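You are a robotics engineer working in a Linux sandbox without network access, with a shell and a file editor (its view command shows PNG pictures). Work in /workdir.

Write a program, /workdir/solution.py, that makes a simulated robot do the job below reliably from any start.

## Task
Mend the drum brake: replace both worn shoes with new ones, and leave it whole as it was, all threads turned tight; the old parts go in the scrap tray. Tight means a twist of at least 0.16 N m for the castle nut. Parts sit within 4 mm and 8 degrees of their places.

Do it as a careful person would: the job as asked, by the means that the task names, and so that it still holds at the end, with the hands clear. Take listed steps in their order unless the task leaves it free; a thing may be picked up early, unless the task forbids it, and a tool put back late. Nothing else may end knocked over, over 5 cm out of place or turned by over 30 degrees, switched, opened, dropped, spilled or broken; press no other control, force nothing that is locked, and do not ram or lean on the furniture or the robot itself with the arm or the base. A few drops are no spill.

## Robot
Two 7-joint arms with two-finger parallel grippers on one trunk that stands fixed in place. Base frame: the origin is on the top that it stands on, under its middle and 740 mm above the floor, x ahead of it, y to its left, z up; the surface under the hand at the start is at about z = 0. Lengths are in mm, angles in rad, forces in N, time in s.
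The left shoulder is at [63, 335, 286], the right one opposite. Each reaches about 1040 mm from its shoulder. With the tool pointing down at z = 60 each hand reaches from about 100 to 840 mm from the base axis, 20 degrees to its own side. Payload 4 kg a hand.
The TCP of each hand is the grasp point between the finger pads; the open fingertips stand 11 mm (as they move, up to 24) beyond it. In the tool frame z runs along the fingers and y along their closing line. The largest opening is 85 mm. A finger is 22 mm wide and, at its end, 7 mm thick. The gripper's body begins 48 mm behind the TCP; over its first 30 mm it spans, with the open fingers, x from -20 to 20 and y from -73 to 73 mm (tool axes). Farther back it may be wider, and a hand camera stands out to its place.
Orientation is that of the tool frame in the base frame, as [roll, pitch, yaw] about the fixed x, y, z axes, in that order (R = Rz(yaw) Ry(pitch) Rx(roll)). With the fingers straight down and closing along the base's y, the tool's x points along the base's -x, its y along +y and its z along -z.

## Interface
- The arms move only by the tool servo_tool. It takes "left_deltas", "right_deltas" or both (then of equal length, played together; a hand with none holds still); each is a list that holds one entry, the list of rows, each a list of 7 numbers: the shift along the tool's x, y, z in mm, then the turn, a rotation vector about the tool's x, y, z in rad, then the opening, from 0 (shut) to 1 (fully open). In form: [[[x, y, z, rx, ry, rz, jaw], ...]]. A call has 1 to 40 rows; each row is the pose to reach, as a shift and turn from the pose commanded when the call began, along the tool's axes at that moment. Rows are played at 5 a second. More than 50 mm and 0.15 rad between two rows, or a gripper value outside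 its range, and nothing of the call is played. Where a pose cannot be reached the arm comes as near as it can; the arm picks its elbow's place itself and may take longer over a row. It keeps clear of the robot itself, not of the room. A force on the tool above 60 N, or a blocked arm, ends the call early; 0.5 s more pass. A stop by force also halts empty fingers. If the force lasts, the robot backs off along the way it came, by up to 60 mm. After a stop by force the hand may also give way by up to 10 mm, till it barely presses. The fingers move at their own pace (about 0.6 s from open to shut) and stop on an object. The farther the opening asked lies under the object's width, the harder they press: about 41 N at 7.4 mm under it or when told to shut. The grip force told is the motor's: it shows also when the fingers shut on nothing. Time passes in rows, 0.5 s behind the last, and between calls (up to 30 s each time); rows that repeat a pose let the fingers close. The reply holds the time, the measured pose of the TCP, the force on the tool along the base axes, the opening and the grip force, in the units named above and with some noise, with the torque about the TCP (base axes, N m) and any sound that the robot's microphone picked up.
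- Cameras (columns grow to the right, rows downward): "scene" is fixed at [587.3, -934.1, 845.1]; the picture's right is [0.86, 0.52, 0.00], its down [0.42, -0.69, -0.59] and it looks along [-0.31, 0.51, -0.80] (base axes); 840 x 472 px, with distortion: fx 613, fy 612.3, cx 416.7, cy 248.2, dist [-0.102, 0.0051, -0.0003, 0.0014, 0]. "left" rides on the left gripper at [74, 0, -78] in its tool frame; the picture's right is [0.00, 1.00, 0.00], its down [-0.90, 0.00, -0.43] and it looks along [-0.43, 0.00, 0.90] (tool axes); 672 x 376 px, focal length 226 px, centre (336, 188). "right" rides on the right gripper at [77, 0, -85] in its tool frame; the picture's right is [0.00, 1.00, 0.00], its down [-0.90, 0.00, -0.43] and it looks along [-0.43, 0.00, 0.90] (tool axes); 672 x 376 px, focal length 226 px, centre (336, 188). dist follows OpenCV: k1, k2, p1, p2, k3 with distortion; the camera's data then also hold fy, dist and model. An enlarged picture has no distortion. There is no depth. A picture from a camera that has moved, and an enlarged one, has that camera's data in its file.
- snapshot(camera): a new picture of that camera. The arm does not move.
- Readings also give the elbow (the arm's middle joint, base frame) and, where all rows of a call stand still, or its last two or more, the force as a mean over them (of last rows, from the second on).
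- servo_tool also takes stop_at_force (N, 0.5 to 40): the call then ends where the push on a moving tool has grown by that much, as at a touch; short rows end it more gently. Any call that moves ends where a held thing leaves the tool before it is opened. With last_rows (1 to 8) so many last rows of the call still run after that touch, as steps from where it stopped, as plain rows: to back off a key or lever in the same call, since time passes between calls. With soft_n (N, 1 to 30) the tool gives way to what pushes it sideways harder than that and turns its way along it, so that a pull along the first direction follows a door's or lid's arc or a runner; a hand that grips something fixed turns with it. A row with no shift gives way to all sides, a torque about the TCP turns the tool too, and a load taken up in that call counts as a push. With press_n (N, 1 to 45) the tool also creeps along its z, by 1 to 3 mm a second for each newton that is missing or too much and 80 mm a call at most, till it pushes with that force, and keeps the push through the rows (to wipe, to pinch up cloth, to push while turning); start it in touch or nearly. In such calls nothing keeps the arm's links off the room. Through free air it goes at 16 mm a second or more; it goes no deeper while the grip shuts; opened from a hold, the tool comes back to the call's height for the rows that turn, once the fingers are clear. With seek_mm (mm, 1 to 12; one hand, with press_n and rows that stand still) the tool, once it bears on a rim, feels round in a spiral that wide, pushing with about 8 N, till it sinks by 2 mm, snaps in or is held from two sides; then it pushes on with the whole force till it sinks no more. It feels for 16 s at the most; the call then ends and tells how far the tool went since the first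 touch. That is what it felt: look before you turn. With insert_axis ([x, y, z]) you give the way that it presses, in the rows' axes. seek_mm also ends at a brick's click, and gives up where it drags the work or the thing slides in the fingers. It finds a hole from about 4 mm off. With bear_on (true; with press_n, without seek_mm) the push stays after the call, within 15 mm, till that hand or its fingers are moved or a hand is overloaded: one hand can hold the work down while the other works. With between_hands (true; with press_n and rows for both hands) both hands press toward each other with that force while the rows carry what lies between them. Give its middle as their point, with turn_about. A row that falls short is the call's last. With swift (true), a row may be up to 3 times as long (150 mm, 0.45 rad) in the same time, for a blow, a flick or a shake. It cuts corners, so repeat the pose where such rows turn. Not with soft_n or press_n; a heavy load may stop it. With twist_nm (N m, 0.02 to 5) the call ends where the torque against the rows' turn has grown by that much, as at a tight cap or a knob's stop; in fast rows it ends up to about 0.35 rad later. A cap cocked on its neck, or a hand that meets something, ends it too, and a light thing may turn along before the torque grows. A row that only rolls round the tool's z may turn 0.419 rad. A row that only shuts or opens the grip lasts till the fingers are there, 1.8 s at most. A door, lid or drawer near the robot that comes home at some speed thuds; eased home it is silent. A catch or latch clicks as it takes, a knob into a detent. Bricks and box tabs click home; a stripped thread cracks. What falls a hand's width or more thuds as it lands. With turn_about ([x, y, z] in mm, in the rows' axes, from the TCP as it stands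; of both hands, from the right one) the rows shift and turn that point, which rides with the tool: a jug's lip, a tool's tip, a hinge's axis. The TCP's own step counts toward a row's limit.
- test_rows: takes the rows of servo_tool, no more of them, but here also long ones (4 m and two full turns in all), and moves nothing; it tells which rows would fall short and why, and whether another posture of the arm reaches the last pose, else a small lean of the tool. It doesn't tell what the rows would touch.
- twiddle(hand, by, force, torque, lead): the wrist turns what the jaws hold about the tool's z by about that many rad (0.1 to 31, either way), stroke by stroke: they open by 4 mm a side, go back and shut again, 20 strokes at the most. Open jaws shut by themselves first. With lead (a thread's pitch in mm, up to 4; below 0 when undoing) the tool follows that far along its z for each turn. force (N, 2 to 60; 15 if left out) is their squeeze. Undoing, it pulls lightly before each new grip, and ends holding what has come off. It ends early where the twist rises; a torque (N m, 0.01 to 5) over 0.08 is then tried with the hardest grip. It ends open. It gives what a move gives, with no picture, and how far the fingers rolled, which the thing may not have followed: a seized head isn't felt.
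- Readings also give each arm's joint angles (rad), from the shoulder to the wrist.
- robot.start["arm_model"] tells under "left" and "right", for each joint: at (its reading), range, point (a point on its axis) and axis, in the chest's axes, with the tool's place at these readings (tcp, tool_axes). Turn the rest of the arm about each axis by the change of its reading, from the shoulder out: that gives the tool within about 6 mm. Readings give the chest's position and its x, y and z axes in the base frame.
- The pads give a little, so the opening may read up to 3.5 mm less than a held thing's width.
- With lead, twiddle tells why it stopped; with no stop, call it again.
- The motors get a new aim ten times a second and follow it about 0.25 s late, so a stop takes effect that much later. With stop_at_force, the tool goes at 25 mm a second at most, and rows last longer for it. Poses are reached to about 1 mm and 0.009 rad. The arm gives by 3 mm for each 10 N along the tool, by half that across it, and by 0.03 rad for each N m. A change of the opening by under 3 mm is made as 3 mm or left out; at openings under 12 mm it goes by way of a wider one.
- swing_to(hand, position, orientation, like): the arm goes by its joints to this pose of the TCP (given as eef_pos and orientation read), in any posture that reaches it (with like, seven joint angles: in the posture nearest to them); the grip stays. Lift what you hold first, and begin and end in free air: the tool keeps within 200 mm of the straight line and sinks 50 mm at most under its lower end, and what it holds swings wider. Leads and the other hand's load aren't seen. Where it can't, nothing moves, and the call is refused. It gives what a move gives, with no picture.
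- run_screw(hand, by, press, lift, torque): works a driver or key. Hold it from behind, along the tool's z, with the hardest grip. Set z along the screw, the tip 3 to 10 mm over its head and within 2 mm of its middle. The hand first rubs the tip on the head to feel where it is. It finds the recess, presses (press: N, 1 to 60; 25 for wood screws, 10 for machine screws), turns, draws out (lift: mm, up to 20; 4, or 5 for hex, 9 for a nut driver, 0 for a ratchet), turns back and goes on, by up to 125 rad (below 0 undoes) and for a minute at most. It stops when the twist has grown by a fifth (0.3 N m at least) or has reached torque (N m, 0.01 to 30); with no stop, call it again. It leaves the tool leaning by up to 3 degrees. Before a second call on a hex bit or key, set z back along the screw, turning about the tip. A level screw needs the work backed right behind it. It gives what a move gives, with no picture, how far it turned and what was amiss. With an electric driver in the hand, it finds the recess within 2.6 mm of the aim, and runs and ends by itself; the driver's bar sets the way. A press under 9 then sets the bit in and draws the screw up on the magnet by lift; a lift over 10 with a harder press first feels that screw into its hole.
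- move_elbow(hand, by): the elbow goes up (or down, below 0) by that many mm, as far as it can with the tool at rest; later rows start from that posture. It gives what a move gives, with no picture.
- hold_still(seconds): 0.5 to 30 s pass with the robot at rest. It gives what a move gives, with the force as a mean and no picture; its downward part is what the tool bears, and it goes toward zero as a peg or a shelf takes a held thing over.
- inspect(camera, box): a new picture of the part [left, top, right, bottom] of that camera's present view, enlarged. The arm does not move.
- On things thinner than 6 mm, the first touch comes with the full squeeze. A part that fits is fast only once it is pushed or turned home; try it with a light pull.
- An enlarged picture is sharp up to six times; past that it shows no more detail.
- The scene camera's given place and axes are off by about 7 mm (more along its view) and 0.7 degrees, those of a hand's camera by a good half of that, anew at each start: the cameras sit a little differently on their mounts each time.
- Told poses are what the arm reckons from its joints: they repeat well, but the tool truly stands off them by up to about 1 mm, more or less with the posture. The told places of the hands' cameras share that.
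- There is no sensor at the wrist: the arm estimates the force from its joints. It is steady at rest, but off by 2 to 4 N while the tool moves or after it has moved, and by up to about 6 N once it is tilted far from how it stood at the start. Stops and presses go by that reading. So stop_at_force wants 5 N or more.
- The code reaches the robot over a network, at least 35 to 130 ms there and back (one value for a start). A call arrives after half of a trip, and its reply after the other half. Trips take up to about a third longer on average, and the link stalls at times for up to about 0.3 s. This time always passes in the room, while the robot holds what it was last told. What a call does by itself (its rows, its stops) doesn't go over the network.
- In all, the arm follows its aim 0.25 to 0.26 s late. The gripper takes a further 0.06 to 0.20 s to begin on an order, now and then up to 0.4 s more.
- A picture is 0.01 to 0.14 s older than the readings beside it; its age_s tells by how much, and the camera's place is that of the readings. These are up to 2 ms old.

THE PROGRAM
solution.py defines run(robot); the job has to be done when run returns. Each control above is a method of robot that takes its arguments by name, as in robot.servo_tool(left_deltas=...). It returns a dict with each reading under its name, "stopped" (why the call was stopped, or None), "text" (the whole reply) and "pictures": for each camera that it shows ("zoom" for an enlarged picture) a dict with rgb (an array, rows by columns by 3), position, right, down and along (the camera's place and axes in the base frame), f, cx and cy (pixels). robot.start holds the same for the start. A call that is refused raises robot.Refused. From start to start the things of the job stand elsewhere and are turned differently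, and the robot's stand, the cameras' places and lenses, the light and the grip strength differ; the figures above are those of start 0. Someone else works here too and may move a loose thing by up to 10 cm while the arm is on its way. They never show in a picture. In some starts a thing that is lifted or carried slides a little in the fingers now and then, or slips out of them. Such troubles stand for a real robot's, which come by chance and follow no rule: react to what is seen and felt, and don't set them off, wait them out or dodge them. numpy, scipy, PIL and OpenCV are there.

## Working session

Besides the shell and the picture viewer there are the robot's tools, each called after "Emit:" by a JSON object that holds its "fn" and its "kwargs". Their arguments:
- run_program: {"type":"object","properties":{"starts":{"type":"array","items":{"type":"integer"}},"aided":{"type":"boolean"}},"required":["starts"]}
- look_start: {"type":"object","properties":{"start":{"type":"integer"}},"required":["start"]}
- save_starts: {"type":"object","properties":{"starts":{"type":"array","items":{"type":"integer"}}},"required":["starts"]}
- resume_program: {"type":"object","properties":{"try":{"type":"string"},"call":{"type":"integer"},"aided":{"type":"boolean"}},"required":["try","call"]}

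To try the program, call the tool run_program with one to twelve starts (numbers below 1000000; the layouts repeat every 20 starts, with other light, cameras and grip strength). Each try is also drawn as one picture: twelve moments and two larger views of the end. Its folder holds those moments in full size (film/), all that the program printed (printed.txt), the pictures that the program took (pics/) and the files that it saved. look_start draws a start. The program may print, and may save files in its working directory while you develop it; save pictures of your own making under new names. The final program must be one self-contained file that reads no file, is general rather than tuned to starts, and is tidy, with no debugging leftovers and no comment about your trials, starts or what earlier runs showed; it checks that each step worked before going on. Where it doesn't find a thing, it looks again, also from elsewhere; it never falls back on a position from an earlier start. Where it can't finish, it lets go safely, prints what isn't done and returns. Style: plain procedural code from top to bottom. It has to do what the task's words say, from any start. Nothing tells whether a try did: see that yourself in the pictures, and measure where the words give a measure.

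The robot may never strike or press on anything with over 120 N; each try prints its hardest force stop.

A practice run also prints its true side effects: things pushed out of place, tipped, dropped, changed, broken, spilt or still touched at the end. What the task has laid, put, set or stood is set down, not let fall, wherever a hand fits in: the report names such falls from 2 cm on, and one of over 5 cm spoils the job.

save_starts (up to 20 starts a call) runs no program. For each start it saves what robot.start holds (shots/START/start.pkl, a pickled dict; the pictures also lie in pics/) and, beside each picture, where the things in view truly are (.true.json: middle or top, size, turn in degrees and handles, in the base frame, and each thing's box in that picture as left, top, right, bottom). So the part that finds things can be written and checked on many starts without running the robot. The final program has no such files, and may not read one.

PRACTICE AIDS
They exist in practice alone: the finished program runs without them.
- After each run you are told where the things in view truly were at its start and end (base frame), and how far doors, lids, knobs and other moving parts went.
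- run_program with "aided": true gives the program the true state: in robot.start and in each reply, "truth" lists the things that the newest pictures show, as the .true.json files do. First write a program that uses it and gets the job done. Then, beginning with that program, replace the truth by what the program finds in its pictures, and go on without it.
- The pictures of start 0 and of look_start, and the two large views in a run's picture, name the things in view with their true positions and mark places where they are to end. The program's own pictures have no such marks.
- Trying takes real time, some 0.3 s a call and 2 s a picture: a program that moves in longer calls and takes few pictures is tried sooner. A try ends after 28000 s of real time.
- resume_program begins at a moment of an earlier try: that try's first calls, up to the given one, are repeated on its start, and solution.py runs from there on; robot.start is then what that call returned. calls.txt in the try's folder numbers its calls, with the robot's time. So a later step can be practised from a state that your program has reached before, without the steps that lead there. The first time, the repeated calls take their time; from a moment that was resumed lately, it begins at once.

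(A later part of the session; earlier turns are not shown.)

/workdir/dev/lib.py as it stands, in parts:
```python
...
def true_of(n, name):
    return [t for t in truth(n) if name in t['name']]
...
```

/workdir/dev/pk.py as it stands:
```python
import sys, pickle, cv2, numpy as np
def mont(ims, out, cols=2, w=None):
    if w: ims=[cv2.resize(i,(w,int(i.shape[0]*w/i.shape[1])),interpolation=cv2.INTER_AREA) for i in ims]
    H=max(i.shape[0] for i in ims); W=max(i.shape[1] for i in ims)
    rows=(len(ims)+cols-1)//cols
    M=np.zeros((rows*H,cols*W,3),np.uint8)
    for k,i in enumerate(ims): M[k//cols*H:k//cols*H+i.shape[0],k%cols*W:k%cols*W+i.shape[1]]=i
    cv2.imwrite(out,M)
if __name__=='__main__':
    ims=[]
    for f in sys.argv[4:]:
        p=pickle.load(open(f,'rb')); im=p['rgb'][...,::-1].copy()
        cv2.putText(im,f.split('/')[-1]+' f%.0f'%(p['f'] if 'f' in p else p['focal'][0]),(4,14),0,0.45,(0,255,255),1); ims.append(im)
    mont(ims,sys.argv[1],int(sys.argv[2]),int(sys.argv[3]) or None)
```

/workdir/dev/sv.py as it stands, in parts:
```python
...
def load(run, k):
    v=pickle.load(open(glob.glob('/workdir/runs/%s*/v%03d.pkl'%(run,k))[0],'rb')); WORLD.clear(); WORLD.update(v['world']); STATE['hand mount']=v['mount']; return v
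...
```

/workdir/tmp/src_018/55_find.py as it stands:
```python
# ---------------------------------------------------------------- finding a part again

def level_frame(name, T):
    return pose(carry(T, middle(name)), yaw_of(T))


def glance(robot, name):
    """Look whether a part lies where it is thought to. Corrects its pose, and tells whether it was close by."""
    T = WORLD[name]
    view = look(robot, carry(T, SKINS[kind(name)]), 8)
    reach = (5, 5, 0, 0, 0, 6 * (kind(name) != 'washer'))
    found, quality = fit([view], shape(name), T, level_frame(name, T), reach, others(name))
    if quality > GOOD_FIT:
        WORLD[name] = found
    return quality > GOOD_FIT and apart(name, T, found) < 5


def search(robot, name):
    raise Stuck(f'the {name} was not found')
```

```bash
cd /workdir; cat src/55_find.py src/60_handle.py
```

```text
# ---------------------------------------------------------------- finding a part again

GREATEST_TILT = dict(nut=180, washer=90, drum=180, spring=90, shoe=180, tray=0)
PERIOD = dict(nut=60, washer=5, drum=72, spring=180, shoe=360, tray=180)


def glance(robot, name):
    """Look whether a part lies as and about where it is thought to, and if so correct its pose."""
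    view = look(robot, carry(WORLD[name], SKINS[kind(name)]), 8)
    T, quality = refine([view], name, WORLD[name], (5, 5, 0, 0, 0, 6))
    _, if_tilted = refine([view], name, T, (3, 3, 4, 8, 8, 3))
    if quality > max(GOOD_FIT, if_tilted - 0.15):
        WORLD[name] = T
    return WORLD[name] is T


def look_from(robot, point, twist, side, points, margin):
    """A picture of the points, taken with the hand over a point but stepped aside."""
    spoke = (point - SHOULDER) * [1, 1, 0]
    visit(robot, upright(point - spoke * max(0, 1 - 580 / np.linalg.norm(spoke)), twist) @ pose((-30, side, 0)))
    return look(robot, points, margin)


def hunt(robot, name, centre):
    """Look for a part round a place, however it lies and on whatever. Tells whether it is there."""
    centre, size, thought = centre * [1, 1, 0], girth(name), WORLD[name]
    known = np.vstack([carry(T, SKINS[kind(other)]) for other, T in WORLD.items() if other not in (name, 'arm')])
    top = known[np.abs(known - centre)[:, :2].max(1) < 110 + size, 2].max(initial=0) * (name != 'tray')
    twists = sorted((-135, -45, 45, 135), reverse=bool(STATE['wrist roll'] > 0))
    views = [look_from(robot, centre + (150 + size) * UP, twist, 70, [centre, centre + top * UP], 100 + size) for twist in twists]
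    poses = [standing(name, pose(yaw=yaw, pitch=tilt) @ pose(yaw=spin), np.zeros(3))
             for tilt in range(0, GREATEST_TILT[kind(name)] + 1, 15)
             for yaw in np.linspace(0, 360, max(1, round(24 * unit(tilt)[1])), endpoint=False)
             for spin in range(0, PERIOD[kind(name)], 15 if tilt % 180 else 5)]
    matches = spot(views, shape(name), poses, centre, 110, np.clip(size / 20, 1.8, 3), top + 3, name)
    fits = fit_matches(views, name, matches, (3, 3, 3, 9, 9, 9), 16)
    for likely, score in fits[:2]:
        if score > 0.6:
            WORLD[name], point = likely, carry(likely, middle(name))
            close = [look_from(robot, point + (50 + size) * UP, twists[-1] / 3, side, point, size + 10) for side in (-45, 45)]
            T, quality = best_of(refine(close, name, T, (2, 2, 2, 7, 7, 7)) for T, rival in fits[:6] if rival > score - 0.2)
            if quality > GOOD_FIT:
                spins = range(0, 360, 72) if name == 'drum' else (0,)
                WORLD[name] = min((T @ pose(yaw=spin) for spin in spins), key=lambda U: abs(wrap(yaw_of(U) - yaw_of(thought))))
                return True
    WORLD[name] = thought
    return False


def changed_places(robot, name):
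    """The places on the bench that differ most from the first pictures, apart from where known things are or were."""
    points, total, count = STATE['map'] + 5 * UP, 0, 0
    things = [*STATE['first world'].items(), *(item for item in WORLD.items() if item[0] != name)]
    for before in STATE['first views']:
        visit(robot, before['tool'])
        now = look(robot)
        covered = cover(now, [carry(T, SKINS[kind(thing)]) for thing, T in things])
        pixels = project(now, points)
        seen = unhidden(now, pixels) & (sample(cv2.dilate(covered, np.ones((5, 5))), pixels)[..., 0] == 0)
        change = (sample(shades(now), pixels) - sample(shades(before), project(before, points))) * seen[..., None]
        total = total + seen * np.sqrt(blur(np.linalg.norm(blur(change, 1.5) - blur(change, 10), axis=-1), 3))
        count = count + seen
    change, places = total / (count + 0.5) * (STATE['heights'] < 100), []
    for _ in range(3):
        places.append(points.reshape(-1, 3)[change.argmax()].astype(float))
        change[np.linalg.norm(points - places[-1], axis=-1) < 100] = 0
    return places


def search(robot, name):
    """Find a part that is not where it was thought to be: there about, where the bench has changed, or on the larger things."""
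    last, STATE['jaw'] = carry(WORLD[name], middle(name)), 0.0
    if not hunt(robot, name, last):
        places = changed_places(robot, name) + [WORLD[other][:3, 3] for other in ('brake', 'drum', 'tray') if other in WORLD]
        if not any(hunt(robot, name, place) for place in places):
            raise Stuck(f'the {name} was not found')


def find(robot, name):
    """Look at a part from above, and search for it if it is not there. Tells whether it took a search."""
    point = carry(WORLD[name], middle(name))
    visit(robot, upright(point + (75 + girth(name) / 2) * UP, np.clip(posture(STATE['aim'])[1], -135, 135)) @ pose((-30, 0, 0)))
    if glance(robot, name):
        return False
    search(robot, name)
    return True


# ---------------------------------------------------------------- taking and putting

STAND_BACK = pose((0, 0, -60))
VIEWPOINT = pose((-30, 0, -75))
THREAD = 11.0


def holding():
    """Whether the part is still between the fingers. One that has left them is thought to lie under the hand."""
    if STATE['held'] and STATE['width'] < 5:
        WORLD[STATE['held']], STATE['held'] = held_pose(), None
    return STATE['held'] is not None


def let_go(robot, opening):
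    """Open the fingers and draw them back."""
    if STATE['held']:
        WORLD[STATE['held']], STATE['held'] = held_pose(), None
    set_jaw(robot, opening)
    go(robot, STATE['aim'] @ STAND_BACK, 8)


def creep(robot, T, force, slack):
    """Feel towards a pose until the hand is within slack of it, or bears twice at one place. Tells whether it got there."""
    for _ in range(4):
        before = STATE['tool'][:3, 3]
        stopped = go(robot, T, 3, stop_at_force=force)
        left = np.linalg.norm(STATE['tool'][:3, 3] - T[:3, 3])
        if not stopped or left < slack or np.linalg.norm(STATE['tool'][:3, 3] - before) < 2:
            break
    return left < slack + 1


def on_spindle(T):
    return np.linalg.norm(carry(np.linalg.inv(WORLD['brake']), T[:3, 3])[:2]) < 3 and tilt_of(T) < 8


def turn_nut(robot, by, torque):
    """Turn the nut with the wrist until the robot tells why it stopped."""
    for _ in range(5):
        reply = note(robot.twiddle(hand='right', by=by, force=25, lead=math.copysign(1.5, by), torque=torque))
        STATE['aim'] = STATE['tool']
        if 'off its thread' in reply['text'] or 'twist' in (reply['stopped'] or ''):
            break
    return reply['stopped'] or ''


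def take(robot, name, grip):
    """Grip a part and lift it clear; the nut is unscrewed first. Tells whether it is in the hand."""
    at = WORLD[name] @ grip['pose']
    if not go(robot, at @ STAND_BACK, 8, stop_at_force=15) and creep(robot, at, 7, 1.5):
        if name == 'nut' and on_spindle(WORLD[name]):
            STATE['tight'] = False
            turn_nut(robot, -31, 1.0)
        if abs(set_jaw(robot, 0) - grip['width']) < 4:
            STATE['held'], STATE['grip'] = name, grip['held']
            del WORLD[name]
            if creep(robot, raised(STATE['aim'], headroom(STATE['aim'])), 15, 5) or not holding():
                return holding()
            creep(robot, at, 7, 1.5)
    let_go(robot, grip['opening'])
    return False


def check_grip(robot):
    """Look how the part sits between the fingers, where it may have slid or swung."""
    name, T = STATE['held'], held_pose()
    view = look(robot, carry(T, SKINS[kind(name)]), 8)
    pads, spin, roll = STATE['tool'] @ pose((0, 0, 20)), name != 'washer', 0.0
    if kind(name) == 'spring':
        roll = best_of((roll, fit([view], SPRING, T @ pose(roll=roll), T, (3, 1, 0, 0, 0, 0))[1]) for roll in range(-48, 49, 6))[0]
    flat, flat_quality = fit([view], shape(name), T @ pose(roll=roll), pose(pads[:3, 3]), (2.5, 2.5, 0, 0, 0, 3 * spin))
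    swung, _ = fit([view], shape(name), flat, pads, (6, 0, 6, 0, 10, 0))
    free, quality = fit([view], shape(name), swung, pads, (1.5, 1.5, 1.5, 2, 2, 2 * spin))
    T, quality = best_of([(flat, flat_quality), (free, quality - 0.06)])
    if quality > 0.4:
        STATE['grip'] = np.linalg.inv(T @ pose(roll=-roll)) @ STATE['tool']


def bring(robot, goal, force):
    """Carry the held part over a pose and lower it until it bears. Gives how far above the pose that is."""
    stopped = visit(robot, goal @ STATE['grip'])
    if not holding() or stopped:
        return np.inf
    check_grip(robot)
    go(robot, raised(goal, held_pose()[2, 3] - goal[2, 3]) @ STATE['grip'], 10)
    creep(robot, raised(goal, -3) @ STATE['grip'], force, 4.5)
    return held_pose()[2, 3] - goal[2, 3] if holding() else np.inf


def seat(robot, grip, goal):
    """Feel the held part into its seat and leave it there; the nut is turned tight."""
    name = STATE['held']
    for side in (0, 0, 1, 2, 3, 4):
        if holding() and bring(robot, shifted(goal, unit(90 * side) * (side > 0)), 10) < 4:
            if name == 'nut':
                STATE['tight'] = 'twist' in turn_nut(robot, 31, 0.3)
                goal = held_pose()
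            let_go(robot, grip['opening'])
            WORLD[name] = levelled(goal)


def set_down(robot, grip, goal, goals):
    """Set the held part down on the goal, or on another if there is none or something is in the way."""
    name = STATE['held']
    for _ in range(3):
        goal = (plan(name, goals, [dict(grip, held=STATE['grip'])]) or goals[0])[1] if goal is None else goal
        height = bring(robot, goal, 6)
        farther = [(cost, T) for cost, T in goals if np.linalg.norm(carry(T, middle(name)) - carry(goal, middle(name))) > 35]
        if not holding() or height < 8 or not farther:
            break
        goal, goals = None, farther
    if holding():
        let_go(robot, grip['opening'])
        if height < 8:
            WORLD[name] = goal


def roll_flat(robot, name):
    """Roll a spring along the bench under the shut fingertips until its eyes lie flat."""
    T, STATE['jaw'] = WORLD[name], 0.0
    drag = round(math.atan2(T[2, 1], T[2, 2]) / (math.pi / 4)) * 10 * unit(yaw_of(T) + 90)
    touch = T[:3, 3] * [1, 1, 0] - drag / 4 + (10.5 + tip_reach(0)) * UP
    at = min((pose(touch, yaw_of(T) + turn) @ FINGERS_DOWN for turn in (90, -90)), key=lambda U: abs(posture(U)[1]))
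    if not visit(robot, at) and not go(robot, at, 3, stop_at_force=25):
        go(robot, shifted(at, drag), 1.5, stop_at_force=25)
        WORLD[name] = levelled(shifted(T, drag / 2))
    let_go(robot, 0)


def transfer(robot, name, goals, fitted, sure):
    """One try at taking a part to a goal, or else to the bench for a better grip. Unless sure, it must be seen first."""
    usual = [grip for grip in GRIPS[kind(name)] if not grip['makeshift']]
    direct = plan(name, goals(), usual) or (None if fitted else plan(name, goals(), GRIPS[kind(name)]))
    grip, goal = direct or regrip_plan(name, goals())
    STATE['jaw'] = grip['opening']
    stopped = visit(robot, WORLD[name] @ grip['pose'] @ VIEWPOINT)
    if not glance(robot, name) and not sure:
        return
    if stopped or not take(robot, name, grip):
        grip['cost'] += 2
    elif direct and fitted:
        seat(robot, grip, goal)
        goal = direct = None
    elif direct and 'worn' in name and not visit(robot, goal @ STATE['grip']) and not glance(robot, 'tray'):
        search(robot, 'tray')
        goal = None
    if holding():
        set_down(robot, grip, goal, goals() if direct else bench_goals(name))


def move(robot, name, goals, arrived, fitted=False):
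    """Bring a part to one of the poses that goals() gives, until a look shows that it has arrived."""
    searched, tries = False, 0
    while not arrived(WORLD[name]):
        if tries == 14:
            raise Stuck(f'the {name} could not be brought to its place')
        if kind(name) == 'spring' and tilt_of(WORLD[name]) > 20 and lies_free(name, WORLD[name]):
            roll_flat(robot, name)
        else:
            transfer(robot, name, goals, fitted, searched)
        searched, tries = find(robot, name), tries + 1
```

```bash
cd /workdir; cat src/70_job.py dev/trace.py dev/mkres.py
```

```text
# ---------------------------------------------------------------- the job

WORN_SHOES = ('first worn shoe', 'second worn shoe')
NEW_SHOES = ('first new shoe', 'second new shoe')
SPRINGS = ('first spring', 'second spring')
STEPS = ('take off the nut, the washer and the drum', 'unhook the springs', 'lay the worn shoes in the scrap tray',
         'fit the new shoes and the springs', 'put back the drum and the washer', 'turn the nut tight')


def park(robot, name):
    """Lay a part on free bench."""
    move(robot, name, lambda: bench_goals(name), lambda T: tilt_of(T) < 6 and lies_free(name, T))


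def in_tray(T):
    points = carry(np.linalg.inv(WORLD['tray']) @ T, SKINS['shoe'])
    return (np.abs(points[:, :2]) < [85, 80]).all() and points[:, 2].min() < 30


def scrap(robot, name):
    """Lay a worn shoe in the scrap tray."""
    move(robot, name, lambda: tray_goals(name), in_tray)


def sits(name, T, seats):
    """Whether a part in that pose sits on one of its seats."""
    return min(apart(name, T, U) for U in seats) < (2 if kind(name) == 'shoe' else 3)


def refit(robot, name, seats):
    """Put a part on one of its seats."""
    move(robot, name, lambda: [(tilt_of(T) / 5, T) for T in seats], lambda T: sits(name, T, seats), True)


def spring_seats(name):
    """A spring's ways to lie on the pins of the new shoes as they stand."""
    side = 1 if name == SPRINGS[0] else -1
    a, b = (carry(WORLD[shoe], (33.2, 30.2 * side * k, 21)) for shoe, k in zip(NEW_SHOES, (1, -1)))
    yaw = math.degrees(math.atan2(*(side * (a - b))[1::-1]))
    return [pose((a + b) / 2, yaw + turn, 0, roll) for roll in (0, -9, 9, -12, 12, -15, 15) for turn in (0, 180)]


def rebuild(robot, seats):
    """Fit the new shoes and hook on the springs, until a last look shows all four in their places."""
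    for _ in range(4):
        for name in NEW_SHOES:
            if not sits(name, WORLD[name], seats[name]):
                for spring in SPRINGS:
                    park(robot, spring)
                refit(robot, name, seats[name])
        find(robot, NEW_SHOES[0])
        if not all(sits(name, WORLD[name], seats[name]) for name in NEW_SHOES):
            continue
        for name in SPRINGS:
            refit(robot, name, spring_seats(name))
        for name in (SPRINGS[0], *NEW_SHOES):
            find(robot, name)
        if all(sits(name, WORLD[name], seats.get(name) or spring_seats(name)) for name in NEW_SHOES + SPRINGS):
            return
    raise Stuck('the new shoes and the springs do not stay in their places')


def mend(robot):
    """Do the steps in their order, and count each when a look has shown it done."""
    survey(robot)
    homes = {name: WORLD[name] for name in STACK}
    WORLD.update(inner_parts(WORLD['brake']))
    STATE['kept for the drum'] = [place for _, place in free_places('drum', 1)]
    for name in ('nut', 'washer', 'drum'):
        park(robot, name)
    STATE['kept for the drum'] = []
    STATE['steps done'] += 1

    look_inside(robot)
    for name in SPRINGS:
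        park(robot, name)
    STATE['steps done'] += 1

    seats = {new: [WORLD[worn]] for new, worn in zip(NEW_SHOES, WORN_SHOES)}
    for name in WORN_SHOES:
        scrap(robot, name)
    STATE['steps done'] += 1

    rebuild(robot, seats)
    STATE['steps done'] += 1

    for name in ('drum', 'washer'):
        refit(robot, name, [homes[name]])
    STATE['steps done'] += 1

    move(robot, 'nut', lambda: [(0, raised(homes['nut'], THREAD))],
         lambda T: STATE['tight'] and np.linalg.norm(T[:3, 3] - homes['nut'][:3, 3]) < 3, True)
    STATE['steps done'] += 1


def withdraw(robot):
    """Set down whatever the hand holds, and lift it clear."""
    if holding():
        width = round(STATE['width'])
        grip = dict(pose=STATE['grip'], held=STATE['grip'], width=width, opening=width + 8, cost=0)
        set_down(robot, grip, None, bench_goals(STATE['held']))
    go(robot, raised(STATE['aim'], max(0, 250 - STATE['aim'][2, 3])), 15)


def run(robot):
    WORLD.clear()
    STATE.update({'hand mount': np.eye(4), 'held': None, 'jaw': 85.0, 'tight': False, 'steps done': 0})
    note(robot.start)
    STATE['aim'] = STATE['tool']
    try:
        mend(robot)
        print('The brake is mended.')
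    except (Stuck, robot.Refused) as trouble:
        print(f'Stopped: {trouble}. Not done: {"; ".join(STEPS[STATE["steps done"]:])}.')
    withdraw(robot)


# ---- debugging wrappers (development only)
import pickle, time, copy
np.set_printoptions(suppress=True, linewidth=220)
S = {'n': 0, 'calls': 0, 'truth': []}
def say(T):
    return 'None' if T is None else '%s y%.1f t%.1f' % (T[:3, 3].round(1), yaw_of(T), tilt_of(T))
def tr(name):
    T = WORLD[name] if name in WORLD else held_pose(); c = carry(T, middle(name))
    L = [t for t in S['truth'] if kind(name) in t['name'] and 'centre' in t and 'plate' not in t['name']]
    if not L: return ''
    t = min(L, key=lambda t: np.linalg.norm(c - t['centre']))
    return ' TRUE d%s y%s t%s' % ((c - t['centre']).round(1), t['yaw'], t.get('tilt'))
def log(*a): print('%3d %4.0f' % (S['calls'], S.get('clock', 0)), *a, flush=True)
def wrapfn(name, after):
    f = globals()[name]
    def g(*a, **k):
        S['q'] = [] if name in ('glance', 'check_grip', 'look_inside') else S.get('q', []); t0 = time.process_time()
        r = f(*a, **k); S['dt'] = time.process_time() - t0; after(r, *a, **k); return r
    globals()[name] = g
def qs(): return 'q ' + ' '.join('%.2f' % q for q in S['q'][-4:]) + ' v%d' % S['n']
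wrapfn('fit', lambda r, *a, **k: S['q'].append(r[1]))
def _look(v, *a, **k):
    S['n'] += 1
    pickle.dump(dict(v, world=dict(WORLD), mount=STATE['hand mount'], held=STATE.get('held'), grip=STATE.get('grip'), truth=S['truth']), open('v%03d.pkl' % S['n'], 'wb'))
wrapfn('look', _look)
wrapfn('glance', lambda r, robot, name: log('  glance', name, bool(r), say(WORLD[name]), qs(), tr(name)))
def _cg(r, robot):
    D = np.linalg.inv(S['G0'] @ pose((0, 0, 20))) @ STATE['grip'] @ pose((0, 0, 20))
    log('  grip', D[:3, 3].round(1), Rotation.from_matrix(D[:3, :3]).as_rotvec(degrees=True).round(1), qs(), 'w', STATE['width'], tr(STATE['held']))
wrapfn('check_grip', _cg)
def _take(r, robot, name, grip): S['G0'] = STATE.get('grip'); log('  take', name, r, 'w', STATE['width'], 'z %.0f' % STATE['tool'][2, 3])
wrapfn('take', _take)
wrapfn('bring', lambda r, *a: log('  bring %.1f' % r, 'F', STATE['force']))
def _plan(r, name, goals, choice):
    if name not in WORLD: return log('replan', r and say(r[1]))
    if r is None: return log('plan', name, 'NONE', len(goals), '%.0fs' % S['dt'])
    g, goal = r; A, B = WORLD[name] @ g['pose'], goal @ g['held']
    log('plan', name, 'to', say(goal), 'G', g['pose'][:3, 3].round(0), g['pose'][:3, 2].round(2), 'mk' * g['makeshift'], 'post', np.round(posture(A)), np.round(posture(B)), 'tight %.1f %.1f' % (tightness(A, g, (name, None)), tightness(B, g, (name, name))), '%.0fs' % S['dt'])
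wrapfn('plan', _plan)
wrapfn('calibrate', lambda r, *a: log('calibrate %.2f' % r, say(WORLD['brake']), STATE['hand mount'][:3, 3].round(1)))
wrapfn('survey', lambda r, *a: log('survey', *[n + ' ' + say(WORLD[n]) for n in WORLD if 'new' in n or n == 'tray']))
wrapfn('look_inside', lambda r, *a: log('inside', qs(), *[(np.linalg.inv(T) @ WORLD[n])[:2, 3].round(1).tolist() + [round(yaw_of(np.linalg.inv(T) @ WORLD[n]), 1)] for n, T in inner_parts(WORLD['brake']).items()]))
wrapfn('fit_matches', lambda r, views, name, *a: log('    fits', *['%s %.2f |' % (say(T), q) for T, q in r[:3]]) if 'map' in STATE else None)
wrapfn('hunt', lambda r, robot, name, c: log('  HUNT', name, c.round(0), r, say(WORLD[name]), qs()[-22:], '%.0fs' % S['dt'], tr(name)))
wrapfn('changed_places', lambda r, *a: log('  changed', np.round(r)[:, :2].tolist()))
_move = move
def move(robot, name, *a, **k):
    pickle.dump((dict(WORLD), {k: v.astype(np.float32) if k in ('inland', 'heights') else v for k, v in STATE.items() if k not in ('map', 'first views')}), open('s%03d.pkl' % S['calls'], 'wb'))
    return _move(robot, name, *a, **k)
def hook(robot):
    for name in ('servo_tool', 'twiddle', 'inspect', 'snapshot', 'hold_still', 'move_elbow', 'swing_to', 'test_rows'):
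        def wrapcall(f, name):
            def g(*a, **k):
                r = f(*a, **k); S['calls'] += 1; S['clock'] = r.get('clock', S.get('clock', 0))
                if r.get('pictures'): S['truth'] = r.get('truth', [])
                extra = [l for l in r['text'].split('\n') if not l.startswith(('left_', 'right_', 'clock', 'chest', 'right joints', 'stopped', 'truth'))] if not r.get('pictures') else []
                if name == 'twiddle': log('    twiddle', k['by'], r['right_eef_pos'], 'w', r['right_width'], 'M', r['right_moment'], r['stopped'], extra)
                elif extra or (r['stopped'] and 'force on the tool changed' not in r['stopped']): log('    !', (r['stopped'] or '')[:90], str(extra)[:200], r.get('right_eef_pos'))
                if 'right_elbow' in r and (r['right_elbow'][2] < 520 or abs(wrap(STATE['wrist roll'] - posture(STATE['tool'])[1])) > 80) and S['calls'] > S.get('warned', 0) + 8:
                    S['warned'] = S['calls']; log('    elbow', r['right_elbow'], np.degrees(r['right_joint angles']).round(0))
                return r
            return g
        setattr(robot, name, wrapcall(getattr(robot, name), name))
_run = run
def run(robot):
    hook(robot); _run(robot)
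import builtins
_LOG = open('log.txt', 'w')
def log(*a): builtins.print('%3d %4.0f' % (S['calls'], S.get('clock', 0)), *a, file=_LOG, flush=True)
# python3 dev/mkres.py RUN_DIR CALL [extra.py] [patch-code]: solution.py that carries on from the move that began at CALL
import sys, glob, pickle, base64, zlib, numpy as np
run, call = sys.argv[1], int(sys.argv[2])
files=sorted(glob.glob('/workdir/runs/%s*/s[0-9]*.pkl'%run), key=lambda f:int(f.split('/')[-1][1:-4]))
snaps=[pickle.load(open(f,'rb')) for f in files if int(f.split('/')[-1][1:-4])<=call]
St=snaps[-1][1]
for k in ('inland','heights'): St[k]=St[k].astype(np.float16)
St.pop('first views',None)
blob=base64.b85encode(zlib.compress(pickle.dumps(([w for w,_ in snaps],St)),9)).decode()
src=''.join(open(f).read() for f in sorted(glob.glob('/workdir/src/*.py')))+open('/workdir/dev/trace.py').read()
src+='''
import base64, zlib
WORLDS, SAVED = pickle.loads(zlib.decompress(base64.b85decode(%r)))
S['calls'] = %d
def survey(robot):
    aim = STATE['aim']; tool = STATE['tool']
    STATE.update({k: v.astype(float) if k in ('inland', 'heights') else v for k, v in SAVED.items()}); WORLD.update(WORLDS.pop(0))
    STATE['map'] = ground_grid(WORLD['brake'][:3, 3], 480, MAP_GRID)
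    %s
_real_move, _real_inside = move, look_inside
def move(robot, name, *a, **k):
    if WORLDS:
        WORLD.clear(); WORLD.update(WORLDS.pop(0))
        if not WORLDS: %s
        return
    return _real_move(robot, name, *a, **k)
def look_inside(robot):
    if S['calls'] > %d: _real_inside(robot)
''' % (blob, call, 'pass', sys.argv[4] if len(sys.argv)>4 else 'pass', call)
if len(sys.argv)>3 and sys.argv[3]: src+=open(sys.argv[3]).read()
open('/workdir/solution.py','w').write(src); print(len(src))
```

View /workdir/start0/pics/000_scene.png

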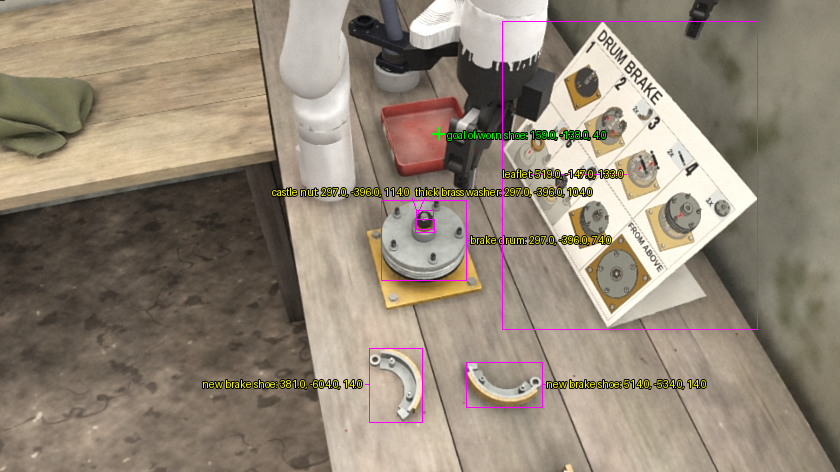

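```bash
cd /workdir; cat dev/e1.py dev/lib.py dev/sv.py dev/h1.py dev/gl.py dev/lf3.py; ls runs; ls shots; df -h . | tail -1
```

```text
def J(r, tag):
    j = np.degrees(r['right_joint angles']); w = STATE['tool'][:3, 3] - HAND_LENGTH * STATE['tool'][:3, 2] - SHOULDER
    print(tag, 't', r['clock'], 'j', j.round(0), 'off %.0f' % wrap(j[0] - math.degrees(math.atan2(w[1], w[0]))), 'elbow', np.round(r['right_elbow']), 'tw %.0f' % posture(STATE['tool'])[1], (r['stopped'] or '')[:60], [l[:90] for l in r['text'].split('\n') if not l.startswith(('left_', 'right_', 'clock', 'chest', 'stopped'))])
def run(robot):
    np.set_printoptions(suppress=True, linewidth=220)
    STATE.update({'hand mount': np.eye(4), 'held': None, 'jaw': 0.0}); note(robot.start); STATE['aim'] = STATE['tool']
    last = [robot.start]
    f = robot.servo_tool
    def g(**k):
        last[0] = f(**k); return last[0]
    robot.servo_tool = g
    def G(T, tag):
        go(robot, T); J(last[0], tag)
    def swing():
        T = STATE['aim']; w = T[:3, 3] - SHOULDER; b = math.atan2(w[1], w[0])
        r = note(robot.swing_to(hand='right', position=T[:3, 3].tolist(), orientation=Rotation.from_matrix(T[:3, :3]).as_euler('xyz').tolist(), like=[b, 0, 0, 1.6, 0, 1.5, math.radians(posture(T)[1])]))
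        STATE['aim'] = STATE['tool']; J(r, 'swing')
    J(robot.start, 'start')
    r = robot.swing_to(hand='left', position=[400, 335, 450], orientation=[3.1416, 0, 3.1416], like=[0, 0, 0, 1.6, 0, 1.5, 2.9])
    print('left', r['left_eef_pos'], np.degrees(r['left_joint angles']).round(0), r['clock'])
    c = np.array([297.0, -396, 0])
    G(upright(c + 400 * UP, 0), 'over'); swing()
    for twist in (-135, -45, 45, 135): G(upright(c + HIGH * UP, twist) @ pose((100, 0, 0)), 'wide')
    G(upright(c + HIGH * UP, 135), 'mid')
    for twist, side in ((135, 35), (45, -35), (-45, 35), (-135, -35)): G(upright(c + 200 * UP, twist) @ pose((-10, side, 0)), 'near')
    G(upright(c + 200 * UP, 0), 'back')
    for k in range(2):
        r = note(robot.move_elbow(hand='right', by=200)); J(r, 'elbow')
    for twist in (-135, 135, -135, 135, 0):
        G(upright(c + 200 * UP, twist), 'spin')
    G(upright(np.array([330, -650, 200.]), 0), 'out')
    r = note(robot.move_elbow(hand='right', by=200)); J(r, 'elbow')
    G(upright(np.array([270, -400, 200.]), 100), 'in')
    G(upright(np.array([160, -140, 200.]), 0), 'tray')
    r = note(robot.move_elbow(hand='right', by=200)); J(r, 'elbow')
    G(upright(np.array([270, -400, 400.]), 0), 'up'); swing()
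# loads the source pieces for offline work
import math, functools, glob, pickle, sys, time, numpy as np, cv2
from scipy.spatial.transform import Rotation
from scipy.ndimage import maximum_filter1d
np.set_printoptions(suppress=True, linewidth=220)
for _f in sorted(glob.glob('/workdir/src/*.py')):
    exec(compile(open(_f).read(), _f, 'exec'))
STATE['hand mount'] = np.eye(4); STATE['held'] = None
from pk import mont
def oldview(f):
    p = pickle.load(open(f, 'rb')); T = np.eye(4); T[:3, :3] = p['R']; T[:3, 3] = p['p']
    return make_view(p, T, p['w'])
def draw(view, items, k=1, fingers=False):
    im = cv2.resize(view['rgb'][..., ::-1], None, fx=k, fy=k, interpolation=cv2.INTER_CUBIC).copy()
    for n, (solids, T) in enumerate(items):
        l = trace(view, solids, T, [it for m, it in enumerate(items) if m != n], gap=max(0.4, 5 * pixel_size(view, T[:3, 3]) / k))
        for u in project(view, carry(T, l['points'])):
            cv2.circle(im, tuple(((u + 0.5) * k * 16 - 8).astype(int)), 12, (255, 0, 255), -1, cv2.LINE_AA, 4)
    if fingers:
        cs, _ = cv2.findContours(cv2.resize(finger_mask(view), None, fx=k, fy=k), cv2.RETR_LIST, cv2.CHAIN_APPROX_NONE); cv2.drawContours(im, cs, -1, (0, 255, 255), 1)
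    return im
def newview(f):
    return pickle.load(open(f, 'rb'))
def views(run):
    return {int(f.split('/')[-1][1:3]): newview(f) for f in sorted(glob.glob(f'/workdir/runs/{run}*/v*.pkl'))}
import json
def truth(n):
    T = {}
    for c in ('scene', 'right', 'left'):
        for t in json.load(open(f'/workdir/shots/{n}/pics/000_{c}.true.json'))['things']:
            T[(t['name'], str(t.get('centre', t.get('top'))))] = t
    return list(T.values())
def true_of(n, name):
    return [t for t in truth(n) if name in t['name']]
SET = [0, 2, 4, 5, 6, 7, 11, 14, 16, 17, 18, 19]
from lib import *
def load(run, k):
    v=pickle.load(open(glob.glob('/workdir/runs/%s*/v%03d.pkl'%(run,k))[0],'rb')); WORLD.clear(); WORLD.update(v['world']); STATE['hand mount']=v['mount']; return v
if __name__=='__main__':
    ims=[]
    for k in map(int,sys.argv[3:]):
        v=load(sys.argv[1],k)
        items=[(shape(v['held']),v['tool']@np.linalg.inv(v['grip']))] if v['held'] else []
        im=draw(v,items); cv2.putText(im,'v%d'%k,(4,16),0,0.6,(0,255,255),2); ims.append(im)
    mont(ims,'tmp/a.png',int(sys.argv[2]))
# offline replay of a hunt: python3 dev/h1.py RUN name firstview
from sv import *
def say(T): return '%s y%.0f t%.0f' % (T[:3, 3].round(1), yaw_of(T), tilt_of(T))
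def replay(run,name,k,centre=None,show=True):
    V=[load(run,k+i) for i in range(4)]; STATE['wrist roll']=0; it=iter(V)
    if centre is None: centre=np.mean([(v['tool']@pose((30,-70,0)))[:3,3] for v in V],0)
    out={}
    def fake(*a):
        v=next(it,None)
        if v is None: raise StopIteration
        return v
    g=hunt.__globals__; g['look_from']=fake; fm=g['fit_matches']
    def spy(views,name,matches,*a):
        out['m']=matches; out['t1']=time.time(); out['f']=fm(views,name,matches,*a); return out['f']
    g['fit_matches']=spy; t0=time.time()
    try: hunt(None,name,centre)
    except (StopIteration,RuntimeError): pass
    g['fit_matches']=fm
    tr=[t for v in V[::-1] for t in v['truth'] if kind(name) in t['name'] and 'centre' in t and 'plate' not in t['name']]
    T=out['f'][0][0]; t=min(tr,key=lambda t:np.linalg.norm(carry(T,middle(name))-t['centre'])) if tr else None
    print(run,k,name,'%.0f+%.0fs'%(out['t1']-t0,time.time()-out['t1']),'spot %.2f'%out['m'][0][0],*['| %s %.2f'%(say(T),q) for T,q in out['f'][:3]],'TRUE',t and ((carry(T,middle(name))-t['centre']).round(1),t['yaw'],t['tilt']),flush=True)
    if show: mont([draw(v,[(shape(name),T)]) for v in V],'tmp/a.png',2)
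    return out
if __name__=='__main__': replay(sys.argv[1],sys.argv[2],int(sys.argv[3]))
# replay the glances of logged runs
from sv import *
import re
for run in sys.argv[1:]:
    for l in open(glob.glob('runs/%s*/log.txt'%run)[0]):
        m=re.search(r'glance (.*) (True|False) .* v(\d+)  TRUE d\[(.*)\] y',l)
        if not m: continue
        name=m[1]; v=load(run,int(m[3])); STATE.update(held=v['held'],tool=v['tool'],grip=v['grip'])
        T,q=refine([v],name,WORLD[name],(5,5,0,0,0,6)); F,qf=refine([v],name,T,(3,3,4,8,8,3))
        if m[2]=='False' or qf-q>0.06 or apart(name,T,F)>1.5: print(run[-2:],m[3],name,m[2],'q %.2f free %.2f apart %.1f dz %.1f tilt %.1f'%(q,qf,apart(name,T,F),F[2,3]-T[2,3],tilt_of(np.linalg.inv(T)@F)),m[4])
from sv import *
def test(tag,vs,t):
    WORLD.pop('leaflet',None); t0=time.time(); r=find_leaflet(vs); T=WORLD.get('leaflet')
    print(tag,'q %.2f'%r[0],np.round(r[1],1), None if T is None else ((T[:2,3]-t['centre'][:2]).round(0), round(yaw_of(T)-t['yaw'],1)),'%.1fs'%(time.time()-t0))
for run in ('023_start40','023_start41','023_start42','023_start44','023_start46','023_start54'):
    v=load(run,9); W=dict(WORLD); m=v['mount']; vs=[load(run,k) for k in (1,2,3,4)]; WORLD.clear(); WORLD.update(W); STATE['hand mount']=m
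    test(run,vs,[t for v in vs for t in v['truth'] if t['name']=='leaflet'][0])
for n in (22,24,25,26,27,28,34,36,38,39):
    V=views('017_start%d'%n); c=pickle.load(open('tmp/cal%d.pkl'%n,'rb'))
    if n==22: print(type(c), [type(x) for x in c] if not isinstance(c,dict) else c.keys())
    WORLD.clear(); WORLD.update([x for x in c if isinstance(x,dict)][0]); STATE['hand mount']=[x for x in c if isinstance(x,np.ndarray)][0]
    test(n,[V[k] for k in (1,2,3,4)],true_of(n%20,'leaflet')[0])
002_start0
003_start0
004_start0
005_start0
006_start0
007_start0
008_start17
009_start0
010_start0
011_start0
012_start0
013_start0
014_start0
015_start0
015_start1
015_start10
015_start12
015_start14
015_start17
015_start2
015_start3
015_start5
015_start6
015_start8
015_start9
016_start0
016_start11
016_start14
016_start16
016_start17
016_start18
016_start19
016_start2
016_start4
016_start5
016_start6
016_start7
017_start22
017_start24
017_start25
017_start26
017_start27
017_start28
017_start34
017_start36
017_start38
017_start39
018_start23
019_start23
020_start23
021_start23
022_start23
023_start40
023_start41
023_start42
023_start44
023_start46
023_start54
024_start2
024_start44
0
1
10
11
12
13
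14
15
16
17
18
19
2
3
4
5
6
7
8
9
/dev/vda        252G  3.0G   79G   4% /
```

```bash
cd /workdir; cat > dev/la.py <<'E'
from lib import *
for n in range(20):
    s=pickle.load(open(f'shots/{n}/start.pkl','rb'))
    lf=true_of(n,'leaflet')[0]; d=true_of(n,'drum')[0]
    print(n,'L',np.round(s['left_eef_pos']),np.degrees(s['left_orientation']).round(0),np.degrees(s['left_joint angles']).round(0),'elb',np.round(s['left_elbow']),'| R',np.round(s['right_eef_pos']),np.degrees(s['right_joint angles']).round(0),'leaf',lf['centre'][:2],lf['yaw'],'drum',d['centre'][:2])
print(s.keys()); print(s['arm_model']['left'])
E
python3 dev/la.py; grep -h . runs/024_start2/printed.txt | head -40
```

```text
0 L [543.  -2. 348.] [-180.    0. -180.] [ 31.  42. -11.  38.   7. 100. 142.] elb [303. 192. 601.] | R [ 409. -475.  380.] [  25.   12.   61.   85.  -11.   89. -144.] leaf [519.0, -147.0] -41.0 drum [297.0, -396.0]
1 L [459. -28. 395.] [-180.    0.  180.] [ 41.  33.  -2.  45.   1. 102. 138.] elb [236. 184. 639.] | R [ 424. -533.  330.] [  -6.   15.   31.   86.   -8.   81. -142.] leaf [653.0, -310.0] -60.0 drum [368.0, -467.0]
2 L [455. -68. 389.] [-180.    0. -180.] [ 45.  37.  -1.  38.   1. 104. 135.] elb [246. 154. 620.] | R [ 316. -334.  412.] [ 82. -23.  53.  96.  18.  98. 151.] leaf [495.0, -94.0] -48.0 drum [297.0, -396.0]
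3 L [459. -33. 376.] [ 180.    0. -180.] [ 41.  33.  -2.  49.   1.  98. 137.] elb [235. 183. 639.] | R [ 382. -500.  340.] [  -4.    7.   27.   93.   -3.   80. -148.] leaf [585.0, -196.0] -42.0 drum [297.0, -396.0]
4 L [539. -68. 328.] [180.   0. 180.] [ 40.  49.  -0.  27.   0. 104. 140.] elb [308. 132. 562.] | R [ 409. -476.  399.] [   8.    9.   38.   81.   -6.   91. -151.] leaf [519.0, -265.0] -26.0 drum [297.0, -396.0]
5 L [452. -84. 324.] [-180.    0.  180.] [ 46.  37.  -2.  50.   1.  92. 133.] elb [242. 151. 620.] | R [ 467. -494.  352.] [  12.   21.   51.   79.  -16.   88. -142.] leaf [520.0, -175.0] -54.0 drum [297.0, -396.0]
6 L [542. -32. 318.] [-180.    0.  180.] [ 35.  44.  -6.  39.   5.  97. 141.] elb [303. 169. 589.] | R [ 367. -533.  393.] [ -12.    7.   26.   84.   -3.   90. -143.] leaf [553.0, -177.0] -39.0 drum [262.0, -361.0]
7 L [459. -32. 369.] [-180.    0.  180.] [ 43.  32.   3.  50.  -2.  97. 139.] elb [228. 178. 640.] | R [ 398. -558.  314.] [ -15.   14.   25.   90.   -6.   77. -139.] leaf [496.0, -135.0] -32.0 drum [368.0, -467.0]
8 L [460.  -6. 413.] [ 180.    0. -180.] [ 36.  32.  -9.  45.   5. 104. 137.] elb [240. 206. 645.] | R [ 434. -453.  378.] [  29.   16.   64.   83.  -14.   90. -145.] leaf [554.0, -230.0] -42.0 drum [332.0, -431.0]
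9 L [459. -36. 413.] [180.   0. 180.] [ 41.  35.  -4.  38.   3. 107. 136.] elb [246. 176. 631.] | R [ 401. -558.  369.] [ -13.   14.   28.   81.   -6.   87. -139.] leaf [429.0, -89.0] -40.0 drum [297.0, -396.0]
10 L [453. -77. 353.] [-180.   -0.  180.] [ 45.  37.  -2.  45.   1.  98. 134.] elb [243. 154. 621.] | R [ 358. -514.  347.] [  -8.    5.   26.   94.   -2.   81. -145.] leaf [507.0, -121.0] -49.0 drum [297.0, -396.0]
11 L [370. -73. 327.] [180.   0. 180.] [ 55.  27.   5.  67.  -2.  86. 129.] elb [175. 174. 659.] | R [ 394. -488.  401.] [   5.    8.   36.   82.   -5.   92. -149.] leaf [535.0, -125.0] -42.0 drum [262.0, -361.0]
12 L [542. -36. 310.] [-180.    0.  180.] [ 35.  44.  -5.  40.   4.  96. 141.] elb [302. 165. 588.] | R [ 345. -524.  400.] [ -19.    4.   17.   86.   -1.   91. -144.] leaf [511.0, -137.0] -49.0 drum [297.0, -396.0]
13 L [537. -84. 316.] [ 180.    0. -180.] [ 41.  51.   2.  25.  -2. 104. 140.] elb [308. 119. 552.] | R [ 428. -501.  357.] [  11.   15.   48.   84.  -11.   86. -143.] leaf [467.0, -119.0] -49.0 drum [297.0, -396.0]
14 L [540. -58. 283.] [-180.    0. -180.] [ 39.  46.  -1.  41.   0.  93. 141.] elb [300. 145. 577.] | R [ 399. -484.  370.] [   6.    8.   37.   87.   -5.   86. -149.] leaf [622.0, -243.0] -48.0 drum [368.0, -467.0]
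15 L [460.  -7. 404.] [180.  -0. 180.] [ 40.  31.   1.  47.  -1. 102. 140.] elb [228. 194. 647.] | R [ 375. -538.  388.] [ -13.    9.   25.   83.   -4.   89. -142.] leaf [499.0, -137.0] -58.0 drum [297.0, -396.0]
16 L [458. -45. 374.] [ 180.    0. -180.] [ 42.  34.  -2.  47.   1.  99. 136.] elb [238. 175. 634.] | R [ 397. -508.  333.] [  -5.   10.   28.   92.   -5.   80. -147.] leaf [644.0, -259.0] -49.0 drum [332.0, -431.0]
17 L [376.  -2. 314.] [ 180.    0. -180.] [ 48.  21.   3.  80.  -1.  80. 135.] elb [164. 222. 679.] | R [ 413. -626.  325.] [ -28.   21.   19.   78.   -7.   82. -134.] leaf [443.0, -52.0] -53.0 drum [297.0, -396.0]
18 L [456. -61. 397.] [ 180.    0. -180.] [ 44.  37.  -1.  37.   1. 106. 135.] elb [246. 157. 622.] | R [ 377. -500.  399.] [   1.    6.   35.   84.   -4.   91. -147.] leaf [465.0, -113.0] -57.0 drum [297.0, -396.0]
19 L [457. -54. 364.] [-180.    0. -180.] [ 35.  37. -22.  47.  13.  99. 129.] elb [267. 192. 625.] | R [ 165. -654.  314.] [ -98.    7.  -29.   99.    3.   75. -111.] leaf [473.0, -290.0] -49.0 drum [297.0, -396.0]
dict_keys(['stopped', 'text', 'clock', 'left_eef_pos', 'left_orientation', 'left_ft_force', 'left_moment', 'left_width', 'left_grip_force', 'left_joint angles', 'left_elbow', 'right_eef_pos', 'right_orientation', 'right_ft_force', 'right_moment', 'right_width', 'right_grip_force', 'right_joint angles', 'right_elbow', 'chest position', 'chest axes', 'pictures', 'arm_model'])
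{'at': [0.61279, 0.63862, -0.38607, 0.81385, 0.22899, 1.72089, 2.24764], 'range': [[-3.05433, 3.05433], [-2.19911, 2.19911], [-3.05433, 3.05433], [0.03491, 2.53073], [-3.05433, 3.05433], [-2.04204, 2.04204], [-3.05433, 3.05433]], 'point': [[60.0, 330.0, -128.3], [63.1, 334.4, 0.0], [169.3, 267.5, 168.9], [267.0, 191.6, 339.3], [391.2, 27.3, 372.0], [456.7, -54.4, 387.8], [456.6, -54.5, 220.4]], 'axis': [[0.0, 0.0, -1.0], [0.5752, 0.818, 0.0], [0.4876, -0.3429, 0.8029], [0.7801, 0.584, -0.2245], [0.6197, -0.7704, 0.1498], [0.7792, 0.6268, 0.0], [0.0003, -0.0003, -1.0]], 'slides': [False, False, False, False, False, False, False], 'tcp': [456.6, -54.6, 78.3], 'tool_axes': [[-1.0, -0.0006, -0.0003], [-0.0006, 1.0, -0.0003], [0.0003, -0.0003, -1.0]]}
start t 0.0 j [ 82. -23.  53.  96.  18.  98. 151.] off 83 elbow [  46. -488.  675.] tw -179  []
left [475.9, 71.1, 412.5] [ 26.  31. -17.  47.  10. 108. 146.] 2.5
over t 8.8 j [ 23. -12.  30.  99.   6.  92.  -9.] off 39 elbow [ -17. -370.  698.] tw 1  ["right joints allow a turn about the tool's z of: [2.967, -4.189]", 'stops so far: 1, the hardest at 67 N']
swing t 11.6 j [-22.  -9.  -5.  98.  -1.  92.   2.] off -6 elbow [  -5. -309.  701.] tw 1  ['stops so far: 1, the hardest at 67 N']
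wide t 15.9 j [ -51.  -17.   -9.  117.   -3.   79. -108.] off -14 elbow [ -21. -239.  689.] tw -114  ["right joints allow a turn about the tool's z of: [2.793, -6.283]", 'stops so far: 1, the hardest at 67 N']
wide t 19.1 j [-37.   3.  -8. 101.   0.  76. -33.] off -8 elbow [  74. -347.  706.] tw -32  ["right joints allow a turn about the tool's z of: [2.443, -3.665]", 'stops so far: 1, the hardest at 67 N']
wide t 22.3 j [-23.   3. -22. 101.   1.  76.  31.] off -21 elbow [  78. -344.  706.] tw 32  ["right joints allow a turn about the tool's z of: [3.491, -2.443]", 'stops so far: 1, the hardest at 67 N']
wide t 25.4 j [-19. -17. -17. 117.  -5.  80. 123.] off -26 elbow [ -60. -294.  688.] tw 113  ["right joints allow a turn about the tool's z of: [6.283, -1.047]", 'stops so far: 1, the hardest at 67 N']
mid t 26.8 j [-23.  -8.  -6. 111.  -1.  77. 136.] off -7 elbow [   3. -312.  702.] tw 135  ["right joints allow a turn about the tool's z of: [6.283, -0.698]", 'stops so far: 1, the hardest at 67 N']
near t 28.4 j [-20.   5.  -8. 124.   1.  51. 131.] off -8 elbow [  90. -346.  705.] tw 131  ["right joints allow a turn about the tool's z of: [5.411, -0.698]", 'stops so far: 1, the hardest at 67 N']
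near t 31.5 j [-19.  -4.  -7. 133.  -1.  51.  42.] off -8 elbow [  30. -326.  706.] tw 40  ["right joints allow a turn about the tool's z of: [3.84, -2.269]", 'stops so far: 1, the hardest at 67 N']
near t 34.7 j [-28.  -4.  -6. 133.  -1.  51. -39.] off -7 elbow [  30. -320.  705.] tw -40  ["right joints allow a turn about the tool's z of: [2.443, -3.665]", 'stops so far: 1, the hardest at 67 N']
near t 37.8 j [ -25.    5.   -6.  124.    1.   52. -132.] off -6 elbow [  89. -349.  705.] tw -132  ["right joints allow a turn about the tool's z of: [0.698, -5.411]", 'stops so far: 1, the hardest at 67 N']
back t 42.0 j [-26.   0. -11. 128.   0.  51.  -1.] off -11 elbow [  59. -336.  707.] tw -0  ["right joints allow a turn about the tool's z of: [2.967, -2.967]", 'stops so far: 1, the hardest at 67 N']
elbow t 42.9 j [-26.   0. -11. 128.   0.  51.  -1.] off -11 elbow [  59. -336.  707.] tw -1  ['right hand out of reach, approached as far as the arm can: row 1', 'stops so far: 1, the hardest at 67 N']
elbow t 43.7 j [-26.   0. -11. 128.   0.  51.  -1.] off -11 elbow [  59. -336.  707.] tw -1  ['right hand out of reach, approached as far as the arm can: row 1', 'stops so far: 1, the hardest at 67 N']
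spin t 47.9 j [ -24.    0.   -8.  129.    0.   51. -135.] off -8 elbow [  58. -335.  707.] tw -135  ["right joints allow a turn about the tool's z of: [0.698, -5.411]", 'stops so far: 1, the hardest at 67 N']
spin t 56.0 j [-22.   0.  -6. 129.  -0.  51. 136.] off -7 elbow [  59. -336.  707.] tw 135  ["right joints allow a turn about the tool's z of: [5.411, -0.698]", 'stops so far: 1, the hardest at 67 N']
spin t 64.1 j [ -19.    0.   -3.  129.   -0.   51. -134.] off -3 elbow [  60. -336.  707.] tw -135  ["right joints allow a turn about the tool's z of: [0.698, -5.411]", 'stops so far: 1, the hardest at 67 N']
spin t 72.3 j [-18.   0.  -2. 129.   0.  51. 135.] off -2 elbow [  58. -335.  707.] tw 135  ["right joints allow a turn about the tool's z of: [5.411, -0.698]", 'stops so far: 1, the hardest at 67 N']
spin t 76.4 j [-16.   0.  -0. 129.   0.  52.   0.] off -1 elbow [  60. -336.  707.] tw 0  ["right joints allow a turn about the tool's z of: [2.967, -2.967]", 'stops so far: 1, the hardest at 67 N']
out t 78.7 j [-40.  21.  14. 101.  -6.  58.   7.] off 10 elbow [ 176. -433.  677.] tw 0  ["right joints allow a turn about the tool's z of: [4.189, -4.189]", 'stops so far: 1, the hardest at 67 N']
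elbow t 79.6 j [-40.  21.  14. 101.  -6.  58.   7.] off 10 elbow [ 176. -433.  677.] tw 0  ['right hand out of reach, approached as far as the arm can: row 1', 'stops so far: 1, the hardest at 67 N']
in t 83.7 j [-30.  -3. -11. 131.  -0.  51. 101.] off -12 elbow [  37. -323.  706.] tw 100  ["right joints allow a turn about the tool's z of: [4.887, -1.222]", 'stops so far: 1, the hardest at 67 N']
tray t 86.1 j [-27. -17. -70. 131. -19.  56.  30.] off -89 elbow [ -58. -282.  687.] tw -0  ["right joints allow a turn about the tool's z of: [1.92, -2.967]", 'stops so far: 1, the hardest at 67 N']
elbow t 87.6 j [ -8.  -7. -62. 131.  -8.  52.  14.] off -70 elbow [   0. -330.  702.] tw 0  ['right hand out of reach, approached as far as the arm can: row 1', 'stops so far: 1, the hardest at 67 N']
up t 90.6 j [-34. -13. -11. 100.  -2.  92.   5.] off -15 elbow [ -21. -282.  696.] tw -0  ["right joints allow a turn about the tool's z of: [4.363, -3.142]", 'stops so far: 1, the hardest at 67 N']
swing t 91.5 j [-29. -13.  -7. 100.  -2.  92.   3.] off -10 elbow [ -24. -290.  696.] tw -0  ['stops so far: 1, the hardest at 67 N']
```

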